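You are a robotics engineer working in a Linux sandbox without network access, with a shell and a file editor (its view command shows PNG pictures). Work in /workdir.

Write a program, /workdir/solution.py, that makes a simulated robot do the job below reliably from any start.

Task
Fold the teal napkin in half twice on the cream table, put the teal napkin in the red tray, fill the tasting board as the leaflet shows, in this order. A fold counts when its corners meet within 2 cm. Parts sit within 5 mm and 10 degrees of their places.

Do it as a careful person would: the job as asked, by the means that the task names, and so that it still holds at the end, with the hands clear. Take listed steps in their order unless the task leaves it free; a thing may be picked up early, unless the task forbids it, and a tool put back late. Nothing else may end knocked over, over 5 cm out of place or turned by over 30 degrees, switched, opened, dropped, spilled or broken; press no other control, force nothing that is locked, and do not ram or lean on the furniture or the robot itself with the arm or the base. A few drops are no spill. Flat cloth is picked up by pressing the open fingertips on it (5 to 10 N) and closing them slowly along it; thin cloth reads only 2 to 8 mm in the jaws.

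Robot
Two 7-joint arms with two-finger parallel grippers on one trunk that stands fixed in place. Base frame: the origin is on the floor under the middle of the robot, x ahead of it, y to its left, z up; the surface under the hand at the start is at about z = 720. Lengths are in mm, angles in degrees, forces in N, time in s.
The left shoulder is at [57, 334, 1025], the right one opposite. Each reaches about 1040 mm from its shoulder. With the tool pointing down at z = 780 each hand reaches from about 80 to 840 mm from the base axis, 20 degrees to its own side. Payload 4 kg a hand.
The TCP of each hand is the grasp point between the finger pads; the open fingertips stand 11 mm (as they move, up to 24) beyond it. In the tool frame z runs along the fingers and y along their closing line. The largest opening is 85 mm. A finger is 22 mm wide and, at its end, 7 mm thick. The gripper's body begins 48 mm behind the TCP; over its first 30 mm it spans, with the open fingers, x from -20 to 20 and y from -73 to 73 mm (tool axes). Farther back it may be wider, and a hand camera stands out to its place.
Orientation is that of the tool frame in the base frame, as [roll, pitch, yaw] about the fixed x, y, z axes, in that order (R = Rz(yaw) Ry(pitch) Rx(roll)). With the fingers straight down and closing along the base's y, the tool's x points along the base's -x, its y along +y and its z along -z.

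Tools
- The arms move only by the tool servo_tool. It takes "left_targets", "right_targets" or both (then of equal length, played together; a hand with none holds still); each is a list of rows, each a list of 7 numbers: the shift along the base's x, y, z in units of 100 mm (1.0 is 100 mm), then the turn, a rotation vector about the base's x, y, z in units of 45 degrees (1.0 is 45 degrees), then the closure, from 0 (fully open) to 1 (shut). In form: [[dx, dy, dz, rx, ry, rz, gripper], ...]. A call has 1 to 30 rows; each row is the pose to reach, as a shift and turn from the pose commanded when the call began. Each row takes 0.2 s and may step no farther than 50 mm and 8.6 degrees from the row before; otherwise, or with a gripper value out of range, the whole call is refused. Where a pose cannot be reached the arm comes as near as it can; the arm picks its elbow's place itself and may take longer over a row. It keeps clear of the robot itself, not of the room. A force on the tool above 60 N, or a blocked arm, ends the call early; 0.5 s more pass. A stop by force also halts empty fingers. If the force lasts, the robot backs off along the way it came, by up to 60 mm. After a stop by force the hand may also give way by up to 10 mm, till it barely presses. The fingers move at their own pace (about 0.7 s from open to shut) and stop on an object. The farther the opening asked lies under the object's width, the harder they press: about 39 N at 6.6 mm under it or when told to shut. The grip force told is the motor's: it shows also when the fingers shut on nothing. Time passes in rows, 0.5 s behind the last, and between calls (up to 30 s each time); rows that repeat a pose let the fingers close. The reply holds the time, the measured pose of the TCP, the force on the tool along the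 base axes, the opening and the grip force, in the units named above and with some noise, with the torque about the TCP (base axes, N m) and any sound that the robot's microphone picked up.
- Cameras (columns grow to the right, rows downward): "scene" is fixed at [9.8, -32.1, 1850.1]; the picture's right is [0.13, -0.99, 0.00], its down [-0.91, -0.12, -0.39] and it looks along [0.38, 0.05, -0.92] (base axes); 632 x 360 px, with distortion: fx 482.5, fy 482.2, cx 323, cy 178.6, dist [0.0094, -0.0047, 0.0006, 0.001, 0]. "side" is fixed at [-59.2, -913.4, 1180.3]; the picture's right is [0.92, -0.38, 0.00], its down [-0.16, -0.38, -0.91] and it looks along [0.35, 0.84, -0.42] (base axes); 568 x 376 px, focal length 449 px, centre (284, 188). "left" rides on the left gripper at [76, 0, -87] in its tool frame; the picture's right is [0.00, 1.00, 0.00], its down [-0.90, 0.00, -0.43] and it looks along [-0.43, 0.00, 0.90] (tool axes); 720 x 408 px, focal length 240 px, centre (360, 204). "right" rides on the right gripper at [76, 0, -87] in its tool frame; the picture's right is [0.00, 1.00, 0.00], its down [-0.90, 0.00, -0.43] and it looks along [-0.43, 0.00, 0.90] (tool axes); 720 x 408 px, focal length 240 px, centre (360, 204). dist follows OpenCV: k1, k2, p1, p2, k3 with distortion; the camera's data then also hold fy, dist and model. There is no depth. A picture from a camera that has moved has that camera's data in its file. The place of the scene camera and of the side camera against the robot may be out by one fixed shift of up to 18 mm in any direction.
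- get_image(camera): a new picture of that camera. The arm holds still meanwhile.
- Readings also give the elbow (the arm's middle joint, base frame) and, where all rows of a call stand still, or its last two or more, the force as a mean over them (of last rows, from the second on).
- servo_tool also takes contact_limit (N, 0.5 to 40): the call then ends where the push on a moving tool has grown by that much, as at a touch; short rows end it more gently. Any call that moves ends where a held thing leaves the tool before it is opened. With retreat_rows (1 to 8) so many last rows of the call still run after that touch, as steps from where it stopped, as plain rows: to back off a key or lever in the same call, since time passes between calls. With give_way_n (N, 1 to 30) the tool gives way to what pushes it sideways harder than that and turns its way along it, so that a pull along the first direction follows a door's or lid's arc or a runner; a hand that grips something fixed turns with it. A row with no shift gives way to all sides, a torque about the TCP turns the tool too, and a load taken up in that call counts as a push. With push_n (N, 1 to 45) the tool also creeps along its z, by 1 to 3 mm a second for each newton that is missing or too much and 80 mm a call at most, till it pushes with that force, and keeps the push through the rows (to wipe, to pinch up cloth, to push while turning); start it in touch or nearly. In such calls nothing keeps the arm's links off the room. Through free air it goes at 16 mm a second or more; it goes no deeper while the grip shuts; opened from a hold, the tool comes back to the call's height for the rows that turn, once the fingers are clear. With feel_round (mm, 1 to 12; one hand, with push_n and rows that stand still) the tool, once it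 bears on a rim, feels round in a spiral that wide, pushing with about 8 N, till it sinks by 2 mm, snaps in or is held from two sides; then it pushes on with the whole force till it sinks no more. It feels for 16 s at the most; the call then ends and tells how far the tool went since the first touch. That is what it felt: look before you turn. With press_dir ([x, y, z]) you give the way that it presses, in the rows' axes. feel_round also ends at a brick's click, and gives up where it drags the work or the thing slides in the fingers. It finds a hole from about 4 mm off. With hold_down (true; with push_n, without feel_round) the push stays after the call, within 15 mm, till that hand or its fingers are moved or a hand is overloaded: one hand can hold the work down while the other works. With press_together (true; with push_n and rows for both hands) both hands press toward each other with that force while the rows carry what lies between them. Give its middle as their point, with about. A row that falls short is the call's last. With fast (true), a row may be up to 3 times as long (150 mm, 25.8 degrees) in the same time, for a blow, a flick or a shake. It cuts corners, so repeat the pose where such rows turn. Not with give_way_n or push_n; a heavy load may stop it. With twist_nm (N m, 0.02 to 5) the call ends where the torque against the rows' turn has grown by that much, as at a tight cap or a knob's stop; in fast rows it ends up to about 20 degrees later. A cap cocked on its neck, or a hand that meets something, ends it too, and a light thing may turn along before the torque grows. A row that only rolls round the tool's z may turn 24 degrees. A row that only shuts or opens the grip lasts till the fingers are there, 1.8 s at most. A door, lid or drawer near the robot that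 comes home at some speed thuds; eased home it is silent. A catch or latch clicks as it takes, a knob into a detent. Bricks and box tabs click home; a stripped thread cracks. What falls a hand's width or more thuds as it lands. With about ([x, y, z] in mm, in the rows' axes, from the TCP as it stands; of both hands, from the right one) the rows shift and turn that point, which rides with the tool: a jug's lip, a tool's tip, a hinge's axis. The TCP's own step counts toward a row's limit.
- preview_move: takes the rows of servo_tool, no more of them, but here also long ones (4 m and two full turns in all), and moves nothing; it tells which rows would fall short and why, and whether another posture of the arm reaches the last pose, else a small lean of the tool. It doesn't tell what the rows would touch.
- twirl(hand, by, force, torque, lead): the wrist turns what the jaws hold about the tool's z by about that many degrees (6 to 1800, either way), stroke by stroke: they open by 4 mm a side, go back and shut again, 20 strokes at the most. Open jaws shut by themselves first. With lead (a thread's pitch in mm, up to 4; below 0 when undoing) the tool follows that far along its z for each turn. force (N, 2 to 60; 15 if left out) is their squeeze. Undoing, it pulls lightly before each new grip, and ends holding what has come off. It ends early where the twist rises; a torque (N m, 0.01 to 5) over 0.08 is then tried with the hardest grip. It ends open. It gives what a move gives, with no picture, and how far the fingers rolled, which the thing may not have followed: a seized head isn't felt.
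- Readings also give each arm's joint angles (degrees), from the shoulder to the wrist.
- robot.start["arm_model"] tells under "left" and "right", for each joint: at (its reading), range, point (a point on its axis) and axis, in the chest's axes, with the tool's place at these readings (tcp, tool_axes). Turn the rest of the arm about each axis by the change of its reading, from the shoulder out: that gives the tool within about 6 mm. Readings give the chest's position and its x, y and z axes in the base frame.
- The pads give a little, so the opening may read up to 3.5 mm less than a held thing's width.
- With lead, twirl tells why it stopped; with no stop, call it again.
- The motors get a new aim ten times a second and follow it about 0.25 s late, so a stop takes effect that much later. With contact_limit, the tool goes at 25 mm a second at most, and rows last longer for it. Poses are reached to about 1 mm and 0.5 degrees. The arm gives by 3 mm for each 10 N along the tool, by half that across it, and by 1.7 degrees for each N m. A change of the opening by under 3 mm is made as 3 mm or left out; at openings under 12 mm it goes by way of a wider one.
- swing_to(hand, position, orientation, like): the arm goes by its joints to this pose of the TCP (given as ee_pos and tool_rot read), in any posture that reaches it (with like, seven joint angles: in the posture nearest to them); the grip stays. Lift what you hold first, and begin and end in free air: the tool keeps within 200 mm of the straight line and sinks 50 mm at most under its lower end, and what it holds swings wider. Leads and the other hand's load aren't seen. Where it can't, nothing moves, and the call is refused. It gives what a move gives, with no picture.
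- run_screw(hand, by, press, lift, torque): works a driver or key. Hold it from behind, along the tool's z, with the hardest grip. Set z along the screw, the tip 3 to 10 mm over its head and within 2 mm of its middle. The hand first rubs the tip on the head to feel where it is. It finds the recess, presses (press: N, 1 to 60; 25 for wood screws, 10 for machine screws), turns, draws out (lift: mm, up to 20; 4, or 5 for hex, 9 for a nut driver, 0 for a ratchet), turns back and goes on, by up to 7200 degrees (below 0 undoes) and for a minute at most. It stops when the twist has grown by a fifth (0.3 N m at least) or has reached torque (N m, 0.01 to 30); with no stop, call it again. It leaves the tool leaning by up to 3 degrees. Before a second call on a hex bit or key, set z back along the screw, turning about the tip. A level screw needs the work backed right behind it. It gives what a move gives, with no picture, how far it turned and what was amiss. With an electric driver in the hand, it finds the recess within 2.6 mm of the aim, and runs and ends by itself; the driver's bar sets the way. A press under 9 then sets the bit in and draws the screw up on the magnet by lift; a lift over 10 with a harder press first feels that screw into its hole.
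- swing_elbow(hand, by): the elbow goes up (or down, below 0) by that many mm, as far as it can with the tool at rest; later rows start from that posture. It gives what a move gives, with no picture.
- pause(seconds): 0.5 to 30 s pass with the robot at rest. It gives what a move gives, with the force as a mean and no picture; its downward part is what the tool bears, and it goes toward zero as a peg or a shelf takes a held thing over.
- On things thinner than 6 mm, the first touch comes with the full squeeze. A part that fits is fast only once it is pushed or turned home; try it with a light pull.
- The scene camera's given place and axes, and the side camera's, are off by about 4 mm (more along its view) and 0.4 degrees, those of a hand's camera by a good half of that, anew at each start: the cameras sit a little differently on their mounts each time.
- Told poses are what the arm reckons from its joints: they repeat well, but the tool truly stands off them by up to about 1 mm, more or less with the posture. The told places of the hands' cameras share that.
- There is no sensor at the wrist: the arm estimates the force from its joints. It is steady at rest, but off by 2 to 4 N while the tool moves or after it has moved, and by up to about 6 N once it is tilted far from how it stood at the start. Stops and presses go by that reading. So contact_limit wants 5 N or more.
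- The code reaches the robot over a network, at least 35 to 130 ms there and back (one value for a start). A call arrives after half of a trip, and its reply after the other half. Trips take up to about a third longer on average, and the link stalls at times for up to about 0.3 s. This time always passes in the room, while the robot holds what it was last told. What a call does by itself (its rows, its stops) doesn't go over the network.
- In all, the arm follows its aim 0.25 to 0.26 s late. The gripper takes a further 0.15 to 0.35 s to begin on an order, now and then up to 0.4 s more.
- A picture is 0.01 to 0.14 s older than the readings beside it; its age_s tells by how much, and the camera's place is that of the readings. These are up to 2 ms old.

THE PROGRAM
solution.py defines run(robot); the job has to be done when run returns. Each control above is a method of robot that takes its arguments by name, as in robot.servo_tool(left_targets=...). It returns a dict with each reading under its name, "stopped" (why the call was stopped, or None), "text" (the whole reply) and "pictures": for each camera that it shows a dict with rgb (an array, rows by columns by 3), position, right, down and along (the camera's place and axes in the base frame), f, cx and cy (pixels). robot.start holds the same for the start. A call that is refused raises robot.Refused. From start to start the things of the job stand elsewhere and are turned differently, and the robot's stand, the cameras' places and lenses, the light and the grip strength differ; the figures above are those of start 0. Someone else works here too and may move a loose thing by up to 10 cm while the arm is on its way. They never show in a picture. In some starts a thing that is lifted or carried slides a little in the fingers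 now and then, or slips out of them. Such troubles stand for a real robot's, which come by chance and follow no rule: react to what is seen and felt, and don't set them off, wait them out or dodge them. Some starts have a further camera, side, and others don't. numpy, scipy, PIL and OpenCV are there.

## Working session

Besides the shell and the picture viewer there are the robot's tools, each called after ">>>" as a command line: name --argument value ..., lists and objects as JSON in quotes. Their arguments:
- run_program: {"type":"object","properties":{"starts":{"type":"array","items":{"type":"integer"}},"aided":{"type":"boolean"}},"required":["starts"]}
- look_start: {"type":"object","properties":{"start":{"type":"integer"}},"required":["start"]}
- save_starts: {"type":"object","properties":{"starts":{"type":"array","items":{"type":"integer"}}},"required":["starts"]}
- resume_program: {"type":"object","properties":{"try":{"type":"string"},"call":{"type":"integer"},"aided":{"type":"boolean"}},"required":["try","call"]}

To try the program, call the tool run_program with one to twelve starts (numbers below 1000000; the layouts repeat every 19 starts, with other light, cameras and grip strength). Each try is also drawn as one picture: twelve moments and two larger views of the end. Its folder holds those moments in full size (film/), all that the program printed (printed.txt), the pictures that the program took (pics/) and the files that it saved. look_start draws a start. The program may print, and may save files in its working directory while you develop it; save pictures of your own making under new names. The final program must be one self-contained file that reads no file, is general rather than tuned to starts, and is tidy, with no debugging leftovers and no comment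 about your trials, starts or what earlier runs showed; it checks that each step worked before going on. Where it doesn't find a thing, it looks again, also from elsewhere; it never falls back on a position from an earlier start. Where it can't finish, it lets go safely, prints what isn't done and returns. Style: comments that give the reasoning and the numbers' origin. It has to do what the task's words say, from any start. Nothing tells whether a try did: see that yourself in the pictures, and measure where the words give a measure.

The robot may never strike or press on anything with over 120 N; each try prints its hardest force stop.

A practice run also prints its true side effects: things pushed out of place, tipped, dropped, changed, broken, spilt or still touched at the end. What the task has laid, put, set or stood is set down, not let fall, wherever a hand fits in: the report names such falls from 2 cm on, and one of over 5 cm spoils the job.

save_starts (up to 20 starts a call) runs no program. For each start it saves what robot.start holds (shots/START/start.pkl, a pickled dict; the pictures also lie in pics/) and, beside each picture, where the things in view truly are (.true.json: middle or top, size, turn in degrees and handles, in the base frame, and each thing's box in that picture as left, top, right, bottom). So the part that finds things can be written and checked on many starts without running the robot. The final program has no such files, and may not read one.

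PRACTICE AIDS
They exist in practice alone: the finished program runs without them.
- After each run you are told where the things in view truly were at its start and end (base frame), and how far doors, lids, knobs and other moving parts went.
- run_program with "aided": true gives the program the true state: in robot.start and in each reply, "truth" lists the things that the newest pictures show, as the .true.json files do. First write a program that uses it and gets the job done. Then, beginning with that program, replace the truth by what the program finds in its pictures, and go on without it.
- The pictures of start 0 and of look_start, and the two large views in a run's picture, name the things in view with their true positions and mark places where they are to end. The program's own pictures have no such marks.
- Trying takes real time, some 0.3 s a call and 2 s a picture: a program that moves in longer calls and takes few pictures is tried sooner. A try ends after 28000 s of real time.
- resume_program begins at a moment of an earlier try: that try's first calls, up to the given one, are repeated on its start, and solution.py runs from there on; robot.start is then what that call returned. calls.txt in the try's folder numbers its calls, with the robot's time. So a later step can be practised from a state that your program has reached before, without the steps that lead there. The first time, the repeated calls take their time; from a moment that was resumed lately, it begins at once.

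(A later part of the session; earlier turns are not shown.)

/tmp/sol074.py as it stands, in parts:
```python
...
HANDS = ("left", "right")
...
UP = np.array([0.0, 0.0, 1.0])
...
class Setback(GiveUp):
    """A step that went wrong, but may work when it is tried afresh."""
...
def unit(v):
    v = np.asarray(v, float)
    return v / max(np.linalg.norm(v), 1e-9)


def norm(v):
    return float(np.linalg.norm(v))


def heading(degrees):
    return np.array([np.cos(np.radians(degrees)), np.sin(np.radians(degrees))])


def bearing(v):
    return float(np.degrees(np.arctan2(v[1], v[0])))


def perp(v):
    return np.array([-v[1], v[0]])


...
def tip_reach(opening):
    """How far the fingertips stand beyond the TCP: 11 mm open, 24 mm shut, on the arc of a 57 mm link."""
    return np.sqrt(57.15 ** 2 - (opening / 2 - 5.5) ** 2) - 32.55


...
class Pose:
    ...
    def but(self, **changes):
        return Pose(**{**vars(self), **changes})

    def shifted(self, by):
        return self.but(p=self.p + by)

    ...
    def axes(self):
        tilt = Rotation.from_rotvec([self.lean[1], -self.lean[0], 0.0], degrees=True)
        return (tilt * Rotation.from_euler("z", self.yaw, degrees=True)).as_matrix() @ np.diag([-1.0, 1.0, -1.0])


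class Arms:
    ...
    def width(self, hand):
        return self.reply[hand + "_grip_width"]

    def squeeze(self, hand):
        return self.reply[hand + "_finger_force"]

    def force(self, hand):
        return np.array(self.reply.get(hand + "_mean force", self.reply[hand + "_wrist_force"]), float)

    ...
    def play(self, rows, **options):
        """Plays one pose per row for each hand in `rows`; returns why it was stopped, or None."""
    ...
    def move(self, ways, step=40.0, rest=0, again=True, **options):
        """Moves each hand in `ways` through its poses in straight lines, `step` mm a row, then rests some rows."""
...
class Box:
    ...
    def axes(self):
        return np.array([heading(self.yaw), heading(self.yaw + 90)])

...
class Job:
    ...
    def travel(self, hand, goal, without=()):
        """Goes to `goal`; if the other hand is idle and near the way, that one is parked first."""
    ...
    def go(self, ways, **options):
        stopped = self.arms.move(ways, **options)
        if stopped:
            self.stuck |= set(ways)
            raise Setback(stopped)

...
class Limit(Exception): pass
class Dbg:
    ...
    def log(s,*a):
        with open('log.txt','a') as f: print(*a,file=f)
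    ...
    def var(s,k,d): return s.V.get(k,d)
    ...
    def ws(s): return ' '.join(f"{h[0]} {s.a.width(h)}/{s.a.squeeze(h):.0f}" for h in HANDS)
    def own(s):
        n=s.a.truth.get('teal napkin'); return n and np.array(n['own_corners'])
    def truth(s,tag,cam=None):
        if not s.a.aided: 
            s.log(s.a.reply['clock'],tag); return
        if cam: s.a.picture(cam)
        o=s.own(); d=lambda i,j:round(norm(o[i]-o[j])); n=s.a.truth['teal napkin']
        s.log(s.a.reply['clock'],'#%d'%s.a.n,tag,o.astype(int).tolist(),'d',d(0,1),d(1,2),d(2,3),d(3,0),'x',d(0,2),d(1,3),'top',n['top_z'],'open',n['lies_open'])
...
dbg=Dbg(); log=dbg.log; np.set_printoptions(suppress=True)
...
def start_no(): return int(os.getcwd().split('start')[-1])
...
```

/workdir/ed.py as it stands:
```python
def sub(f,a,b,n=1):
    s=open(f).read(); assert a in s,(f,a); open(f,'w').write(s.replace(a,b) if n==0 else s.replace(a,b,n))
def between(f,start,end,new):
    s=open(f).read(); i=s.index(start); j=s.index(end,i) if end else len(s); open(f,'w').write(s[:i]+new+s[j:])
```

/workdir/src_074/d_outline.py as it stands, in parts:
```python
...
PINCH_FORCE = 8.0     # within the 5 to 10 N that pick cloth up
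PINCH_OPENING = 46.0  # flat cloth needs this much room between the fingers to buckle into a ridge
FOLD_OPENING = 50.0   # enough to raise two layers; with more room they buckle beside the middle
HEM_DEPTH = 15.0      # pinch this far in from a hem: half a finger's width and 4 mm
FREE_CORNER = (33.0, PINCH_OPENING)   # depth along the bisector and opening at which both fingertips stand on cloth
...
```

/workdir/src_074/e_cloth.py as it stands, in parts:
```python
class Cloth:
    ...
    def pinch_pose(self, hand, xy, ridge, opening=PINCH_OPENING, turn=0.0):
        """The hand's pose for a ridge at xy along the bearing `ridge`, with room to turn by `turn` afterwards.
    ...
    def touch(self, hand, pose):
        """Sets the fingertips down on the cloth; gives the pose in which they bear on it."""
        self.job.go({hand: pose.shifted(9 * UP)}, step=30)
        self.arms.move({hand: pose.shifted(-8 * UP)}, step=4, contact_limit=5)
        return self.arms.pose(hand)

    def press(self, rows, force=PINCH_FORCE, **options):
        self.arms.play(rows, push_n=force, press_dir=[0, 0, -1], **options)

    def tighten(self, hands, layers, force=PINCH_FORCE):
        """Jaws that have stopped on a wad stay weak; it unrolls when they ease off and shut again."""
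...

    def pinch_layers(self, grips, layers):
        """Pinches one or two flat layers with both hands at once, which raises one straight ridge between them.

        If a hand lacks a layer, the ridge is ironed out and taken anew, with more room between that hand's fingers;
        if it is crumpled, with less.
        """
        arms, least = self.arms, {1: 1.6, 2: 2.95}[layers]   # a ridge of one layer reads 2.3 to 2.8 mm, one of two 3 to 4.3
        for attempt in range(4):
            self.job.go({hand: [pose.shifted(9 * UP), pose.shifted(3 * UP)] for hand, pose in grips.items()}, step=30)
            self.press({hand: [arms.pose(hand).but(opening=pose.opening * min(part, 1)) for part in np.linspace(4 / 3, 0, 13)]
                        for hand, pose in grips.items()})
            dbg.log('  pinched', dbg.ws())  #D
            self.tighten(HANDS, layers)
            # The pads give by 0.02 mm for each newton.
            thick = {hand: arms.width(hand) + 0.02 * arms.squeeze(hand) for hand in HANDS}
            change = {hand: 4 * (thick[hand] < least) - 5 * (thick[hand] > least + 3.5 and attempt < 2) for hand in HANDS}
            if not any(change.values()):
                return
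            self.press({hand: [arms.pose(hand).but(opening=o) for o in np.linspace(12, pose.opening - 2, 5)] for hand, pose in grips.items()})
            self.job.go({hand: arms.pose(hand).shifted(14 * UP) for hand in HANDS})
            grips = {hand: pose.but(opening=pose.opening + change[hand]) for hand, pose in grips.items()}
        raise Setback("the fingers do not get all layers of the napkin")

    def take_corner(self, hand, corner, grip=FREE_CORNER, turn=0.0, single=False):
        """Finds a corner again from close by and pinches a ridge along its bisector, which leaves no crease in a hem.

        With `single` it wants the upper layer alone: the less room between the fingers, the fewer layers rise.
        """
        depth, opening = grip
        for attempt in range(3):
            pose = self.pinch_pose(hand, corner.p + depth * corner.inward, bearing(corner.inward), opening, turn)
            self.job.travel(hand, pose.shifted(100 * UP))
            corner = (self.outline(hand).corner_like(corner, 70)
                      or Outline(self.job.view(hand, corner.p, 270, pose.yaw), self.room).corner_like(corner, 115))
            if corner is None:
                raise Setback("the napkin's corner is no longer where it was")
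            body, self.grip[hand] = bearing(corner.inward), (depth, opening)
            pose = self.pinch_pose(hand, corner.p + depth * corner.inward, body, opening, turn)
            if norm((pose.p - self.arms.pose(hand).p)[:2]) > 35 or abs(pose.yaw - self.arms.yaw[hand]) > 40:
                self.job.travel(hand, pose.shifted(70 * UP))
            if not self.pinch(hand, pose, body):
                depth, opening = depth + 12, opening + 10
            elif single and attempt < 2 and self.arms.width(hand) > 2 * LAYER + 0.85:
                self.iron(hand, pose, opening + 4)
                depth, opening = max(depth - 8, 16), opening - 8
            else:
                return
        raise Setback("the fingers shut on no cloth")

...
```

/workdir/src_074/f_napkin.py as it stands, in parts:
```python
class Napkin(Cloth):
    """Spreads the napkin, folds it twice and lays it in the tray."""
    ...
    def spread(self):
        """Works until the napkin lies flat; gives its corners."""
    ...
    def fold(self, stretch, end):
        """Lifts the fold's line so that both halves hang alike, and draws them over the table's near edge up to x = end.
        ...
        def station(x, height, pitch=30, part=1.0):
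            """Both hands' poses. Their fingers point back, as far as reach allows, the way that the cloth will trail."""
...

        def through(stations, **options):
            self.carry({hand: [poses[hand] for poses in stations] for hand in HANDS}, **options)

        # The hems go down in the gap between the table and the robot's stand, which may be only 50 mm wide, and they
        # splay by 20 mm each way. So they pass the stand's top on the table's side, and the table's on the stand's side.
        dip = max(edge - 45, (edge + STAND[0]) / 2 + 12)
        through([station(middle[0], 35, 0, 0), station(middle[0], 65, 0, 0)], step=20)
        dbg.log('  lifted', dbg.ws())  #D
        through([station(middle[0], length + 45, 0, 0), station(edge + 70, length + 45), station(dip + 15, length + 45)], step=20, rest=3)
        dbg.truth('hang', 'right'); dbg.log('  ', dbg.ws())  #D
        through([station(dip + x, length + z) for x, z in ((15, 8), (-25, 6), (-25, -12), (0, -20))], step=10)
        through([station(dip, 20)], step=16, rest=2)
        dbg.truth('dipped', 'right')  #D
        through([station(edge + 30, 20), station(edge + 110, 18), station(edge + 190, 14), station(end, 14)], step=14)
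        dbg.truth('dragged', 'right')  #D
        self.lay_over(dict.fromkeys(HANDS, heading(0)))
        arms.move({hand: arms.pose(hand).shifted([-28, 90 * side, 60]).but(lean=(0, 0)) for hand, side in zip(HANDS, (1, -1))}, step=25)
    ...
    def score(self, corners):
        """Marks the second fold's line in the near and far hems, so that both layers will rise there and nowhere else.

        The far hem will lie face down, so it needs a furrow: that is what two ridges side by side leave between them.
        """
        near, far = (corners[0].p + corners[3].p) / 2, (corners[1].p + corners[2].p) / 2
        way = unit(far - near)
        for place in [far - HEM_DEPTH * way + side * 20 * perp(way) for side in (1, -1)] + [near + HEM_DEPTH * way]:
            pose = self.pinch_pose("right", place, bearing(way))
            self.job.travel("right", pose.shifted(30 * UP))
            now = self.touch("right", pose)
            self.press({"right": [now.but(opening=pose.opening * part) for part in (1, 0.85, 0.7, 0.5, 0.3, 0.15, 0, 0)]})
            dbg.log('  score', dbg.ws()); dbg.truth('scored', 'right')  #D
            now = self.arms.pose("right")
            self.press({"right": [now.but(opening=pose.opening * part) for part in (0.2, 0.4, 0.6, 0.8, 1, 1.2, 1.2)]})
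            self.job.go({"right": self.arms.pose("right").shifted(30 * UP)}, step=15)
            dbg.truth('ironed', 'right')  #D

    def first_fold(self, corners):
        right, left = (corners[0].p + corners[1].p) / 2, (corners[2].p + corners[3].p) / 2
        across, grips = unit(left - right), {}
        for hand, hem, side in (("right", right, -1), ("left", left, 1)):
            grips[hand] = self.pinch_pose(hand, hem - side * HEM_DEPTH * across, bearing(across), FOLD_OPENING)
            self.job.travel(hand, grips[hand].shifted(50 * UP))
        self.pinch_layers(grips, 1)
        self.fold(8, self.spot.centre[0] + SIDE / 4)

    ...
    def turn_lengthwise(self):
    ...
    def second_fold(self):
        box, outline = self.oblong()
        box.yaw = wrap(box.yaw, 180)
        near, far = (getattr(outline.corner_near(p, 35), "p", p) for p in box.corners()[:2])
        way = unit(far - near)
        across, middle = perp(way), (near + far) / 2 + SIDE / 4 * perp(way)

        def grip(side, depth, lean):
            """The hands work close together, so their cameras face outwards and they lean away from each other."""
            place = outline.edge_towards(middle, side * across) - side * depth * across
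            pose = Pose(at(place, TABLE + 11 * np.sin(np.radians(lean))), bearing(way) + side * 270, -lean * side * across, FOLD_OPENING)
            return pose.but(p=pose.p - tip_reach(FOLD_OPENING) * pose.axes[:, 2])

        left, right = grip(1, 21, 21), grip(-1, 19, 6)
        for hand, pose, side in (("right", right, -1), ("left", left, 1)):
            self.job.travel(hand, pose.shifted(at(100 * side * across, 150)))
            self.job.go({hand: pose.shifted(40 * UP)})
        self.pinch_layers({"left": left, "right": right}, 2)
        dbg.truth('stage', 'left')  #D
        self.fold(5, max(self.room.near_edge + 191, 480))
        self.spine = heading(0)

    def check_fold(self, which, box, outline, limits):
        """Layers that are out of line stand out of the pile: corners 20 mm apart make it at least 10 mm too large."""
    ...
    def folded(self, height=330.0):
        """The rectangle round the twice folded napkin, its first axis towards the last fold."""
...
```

```bash
cd /workdir; cat > /tmp/e.py <<'E'
from ed import *
sub('src/d_outline.py','''FOLD_OPENING = 50.0   # enough to raise two layers; with more room they buckle beside the middle
''','''FOLD_OPENING = 48.0   # enough to raise two layers; with more room they buckle beside the middle
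RIDGE = 33.0          # the width of cloth that stands up in a ridge
''')
f='src/e_cloth.py'
sub(f,'''    def press(self, rows, force=PINCH_FORCE, **options):
        self.arms.play(rows, push_n=force, press_dir=[0, 0, -1], **options)
''','''    def press(self, rows, force=PINCH_FORCE, **options):
        self.arms.play(rows, **({"push_n": force, "press_dir": [0, 0, -1]} if force else {}), **options)
''')
between(f,'    def pinch_layers(','    def take_corner(','''    def gather(self, hands):
        """Raises a ridge between fingertips that stand open just above flat cloth, and shuts them on it.

        They bear on the cloth only until the ridge is complete. If they went on, they would drag more of the
        uppermost layer after them, from one side only, and that layer would come out short.
        """
        arms = self.arms
        now = {hand: arms.pose(hand) for hand in hands}
        self.press({hand: [pose.but(opening=pose.opening - RIDGE * max(part, 0)) for part in np.linspace(-0.5, 1, 10)]
                    for hand, pose in now.items()})
        dbg.log('  half', dbg.ws(), [(arms.pose(h).p[2].round(1), arms.force(h)[2].round(1)) for h in hands])  #D
        now = {hand: arms.pose(hand).shifted(3.5 * UP) for hand in hands}   # the arm has given by 2.4 mm
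        arms.play({hand: [pose.but(opening=pose.opening * part) for part in (1, 1, 0.5, 0, 0)] for hand, pose in now.items()})
        dbg.log('  pinched', dbg.ws(), [(arms.pose(h).p[2].round(1), arms.force(h)[2].round(1)) for h in hands])  #D

    def flatten(self, openings):
        """`gather` in reverse, up to each hand's opening."""
        self.press({hand: [self.arms.pose(hand).but(opening=max(o, 13)) for o in np.linspace(-12, opening, 12)]
                    for hand, opening in openings.items()})
        self.job.go({hand: self.arms.pose(hand).shifted(14 * UP) for hand in openings})

    def pinch_layers(self, grips, layers):
        """Pinches one or two flat layers with both hands at once, which raises one straight ridge between them.

        If a hand lacks a layer or has crumpled its ridge, the ridge is flattened and taken anew.
        """
        arms, least = self.arms, {1: 1.6, 2: 2.95}[layers]   # a ridge of one layer reads 2.3 to 2.8 mm, one of two 3 to 4.3
        for attempt in range(4):
            self.job.go({hand: [pose.shifted(9 * UP), pose.shifted(3 * UP)] for hand, pose in grips.items()}, step=30)
            self.gather(HANDS)
            self.tighten(HANDS, layers, 0)
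            # The pads give by 0.02 mm for each newton.
            thick = {hand: arms.width(hand) + 0.02 * arms.squeeze(hand) for hand in HANDS}
            dbg.truth('try', 'right')  #D
            if all(least < thick[hand] < least + 3.5 for hand in HANDS) or attempt == 3 and dbg.var('force', 0):
                return
            self.flatten({hand: pose.opening + 4 for hand, pose in grips.items()})
            grips = {hand: pose.but(opening=pose.opening + 3 * (thick[hand] < least)) for hand, pose in grips.items()}
        raise Setback("the fingers do not get all layers of the napkin")

''')
f='src/f_napkin.py'
between(f,'        for place in [far - HEM_DEPTH','    def first_fold(','''        # What is left of the first ridge draws the hem's middle towards it by 5 mm.
        for place in [far - HEM_DEPTH * way + aside * perp(way) for aside in (17, -13)] + [near + HEM_DEPTH * way]:
            pose = self.pinch_pose("right", place, bearing(way))
            self.job.travel("right", pose.shifted(20 * UP))
            self.job.go({"right": [pose.shifted(9 * UP), pose.shifted(3 * UP)]})
            self.gather(["right"])
            dbg.truth('scored', 'right')  #D
            self.flatten({"right": PINCH_OPENING + 9})
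            dbg.truth('ironed')  #D

''')
sub(f,'''        dbg.log('  lifted', dbg.ws())  #D
''','''        dbg.log('  lifted', dbg.ws()); dbg.truth('tented', 'right')  #D
        if dbg.var('abort', 0) and self.spine is not None:  #D
            dbg.V['abort'] -= 1  #D
            through([station(middle[0], 35, 0, 0), station(middle[0], 0, 0, 0)], step=14)  #D
            dbg.truth('lowered', 'right')  #D
            self.flatten(dict.fromkeys(HANDS, FOLD_OPENING + 6))  #D
            arms.move({hand: arms.pose(hand).shifted([0, 90 * side, 60]).but(lean=(0, 0)) for hand, side in zip(HANDS, (1, -1))}, step=25)  #D
            return self.second_fold()  #D
''')
sub(f,'''        dbg.truth('stage', 'left')  #D
        self.fold(5, max(self.room.near_edge + 191, 480))
        self.spine = heading(0)
''','''        self.spine = heading(0)
        self.fold(5, max(self.room.near_edge + 191, 480))
''')
E
PYTHONPATH=. python3 /tmp/e.py
cat > exp/e18.py <<'E'
run0=run; Arms=X
Dbg.now=lambda s:time.strftime('%M:%S')
def jog(s):
    box,o=s.folded(); sx=box.axes[0]; r=-box.axes[1]; c=dbg.own()[:,:2]
    A=c[np.argmin(c@sx)]; B=c[np.argmax(c@sx)]; a=(B-A)@sx; b=(B-A)@r
    log('JOG a',round(a),'b',round(b))
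    if a<9 or a>45: return False
    c1=A+4*sx-10*r; c2=A+(a+12)*sx+np.clip(b-4,2,8)*r
    d=unit(c2-c1); t=perp(d)*np.sign(perp(d)@r); w=norm(c2-c1)
    mid=(c1+c2)/2+11*t
    pose=s.pinch_pose('right',mid,bearing(d)+90,w)
    tips=pose.p+tip_reach(w)*pose.axes[:,2]; pose.lean=pose.lean+4*t+1.5*d; pose.p=tips-tip_reach(w)*pose.axes[:,2]
    s.job.travel('right',pose.shifted(40*UP)); now=s.touch('right',pose); dbg.truth('jog0','right')
    close=(a-3)/(d@sx)
    s.press({'right':[now.but(opening=w-close*p) for p in (0,0,0.33,0.67,1,1)]},6.0); dbg.truth('jog1','right')
    s.job.go({'right':s.arms.pose('right').shifted(40*UP)},step=15); dbg.truth('jog2','right')
    return True
def fold_twice(s):
    corners=s.spread(); dbg.log('FLAT',s.arms.reply['clock'],dbg.now()); dbg.cap=480
    s.score(corners); s.first_fold(s.spread()); s.turn_lengthwise(); s.second_fold()
    for i in range(2):
        if not jog(s) or s.arms.reply['clock']>540: break
    box,o=s.folded(); raise Limit()
Napkin.fold_twice=fold_twice
def run(robot):
    k=start_no(); dbg.cap=340; dbg.V=dict(napkin=1,board=0,abort=k%2,force=1); log('V',dbg.V)
    try: run0(robot)
    except Limit: log('LIMIT')
E
cat > /tmp/e19.py <<'E'
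run0=run; Arms=X
Dbg.now=lambda s:''
def run(robot):
    dbg.V=dict(napkin=1,board=0,abort=1,force=1); run0(robot)
E
cp /tmp/e19.py exp/e19.py; ./build.sh common e19; timeout 300 python3 m1.py 3800 2>&1 | tail -20; tail -30 /tmp/mk_start0/log.txt | cut -c1-150
```

```text
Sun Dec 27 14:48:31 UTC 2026
start 3800
    REACH left 733 lay_over<fold<first_fold<action<retry
The job is done.
   edge 200 tray [ 384. -403.] 6 cleared [ 384. -543.]
   ['spot [ 450. -155.]']
511.0 #281 tented [[496, -26, 721], [550, -143, 739], [552, -195, 721], [437, -163, 721]] d 130 55 119 149 x 178 116 top 778.0 open 0.21
516.0 #283 hang [[496, -26, 721], [550, -143, 739], [552, -195, 721], [437, -163, 721]] d 130 55 119 149 x 178 116 top 778.0 open 0.21
   l 2/30 r 2/30
521.6 #286 dipped [[496, -26, 721], [550, -143, 739], [552, -195, 721], [437, -163, 721]] d 130 55 119 149 x 178 116 top 778.0 open 0.21
526.8 #288 dragged [[496, -26, 721], [550, -143, 739], [552, -195, 721], [437, -163, 721]] d 130 55 119 149 x 178 116 top 778.0 open 0.21
545.2 #296 look [[496, -26, 721], [550, -143, 739], [552, -195, 721], [437, -163, 721]] d 130 55 119 149 x 178 116 top 778.0 open 0.21
    area 0.23 True [150.7 149.1] [([327.0, -79.0], 90, [149.0, 149.0], 1), ([327.0, -228.0], 90, [148.0, 148.0], 1), ([477.0, -228.0], 90, [148.0, 148
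  CHECK second [150.7 149.1]
DONE folding the napkin 558.0 
  found tray 1.00 [ 384. -543.] err [   0. -140.] 0.0
562.6 #304 look [[496, -26, 721], [550, -143, 739], [552, -195, 721], [437, -163, 721]] d 130 55 119 149 x 178 116 top 778.0 open 0.21
    area 0.23 True [150.7 149.1] [([326.0, -78.0], 90, [149.0, 149.0], 1), ([326.0, -227.0], 90, [148.0, 148.0], 1), ([476.0, -227.0], 90, [148.0, 148
581.0 #313 look [[496, -26, 721], [550, -143, 739], [552, -195, 721], [437, -163, 721]] d 130 55 119 149 x 178 116 top 778.0 open 0.21
    area 0.23 True [150.5 150.4] [([501.0, -228.0], 90, [149.0, 149.0], 1), ([517.0, -377.0], 90, [148.0, 150.0], 1), ([666.0, -361.0], 90, [148.0, 14
581.0 #313 staged [[496, -26, 721], [550, -143, 739], [552, -195, 721], [437, -163, 721]] d 130 55 119 149 x 178 116 top 778.0 open 0.21
  turn -174 left 0 [ 1. -1.]
  pinch right [ 527.29821271 -363.98084264  734.59637341] -219 [1. 2.] op 41.0 w 2 30
592.0 #319 spine [[496, -26, 721], [550, -143, 739], [552, -195, 721], [437, -163, 721]] d 130 55 119 149 x 178 116 top 778.0 open 0.21
596.4 #321 half [[496, -26, 721], [550, -143, 739], [552, -195, 721], [437, -163, 721]] d 130 55 119 149 x 178 116 top 778.0 open 0.21
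598.8 #323 drawn [[496, -26, 721], [550, -143, 739], [552, -195, 721], [437, -163, 721]] d 130 55 119 149 x 178 116 top 778.0 open 0.21
  found tray 1.00 [ 384. -543.] err [   0. -140.] 0.0
608.2 #329 look [[496, -26, 721], [550, -143, 739], [552, -195, 721], [437, -163, 721]] d 130 55 119 149 x 178 116 top 778.0 open 0.21
    area 0.23 True [150.5 150.4] [([301.0, -475.0], 90, [149.0, 149.0], 1), ([317.0, -624.0], 90, [148.0, 150.0], 1), ([465.0, -608.0], 90, [148.0, 14
DONE putting the napkin in the tray 608.2 
  found tray 1.00 [ 384. -543.] err [   0. -140.] 0.0
  found tray 1.00 [ 384. -403.] err [0. 0.] 0.0
DONE putting the tray back 624.8 
DONE clearing the left hand 624.8 
DONE clearing the right hand 626.4 
626.4 #341 END [[496, -26, 721], [550, -143, 739], [552, -195, 721], [437, -163, 721]] d 130 55 119 149 x 178 116 top 778.0 open 0.21
```

```bash
cd /workdir; sed -i 's/self.job.travel("right", pose.shifted(20 \* UP))/self.job.travel("right", pose.shifted(30 * UP))/' src/f_napkin.py; ./build.sh common e18; cp -r src src_077
```

```text
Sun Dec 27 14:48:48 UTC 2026
```

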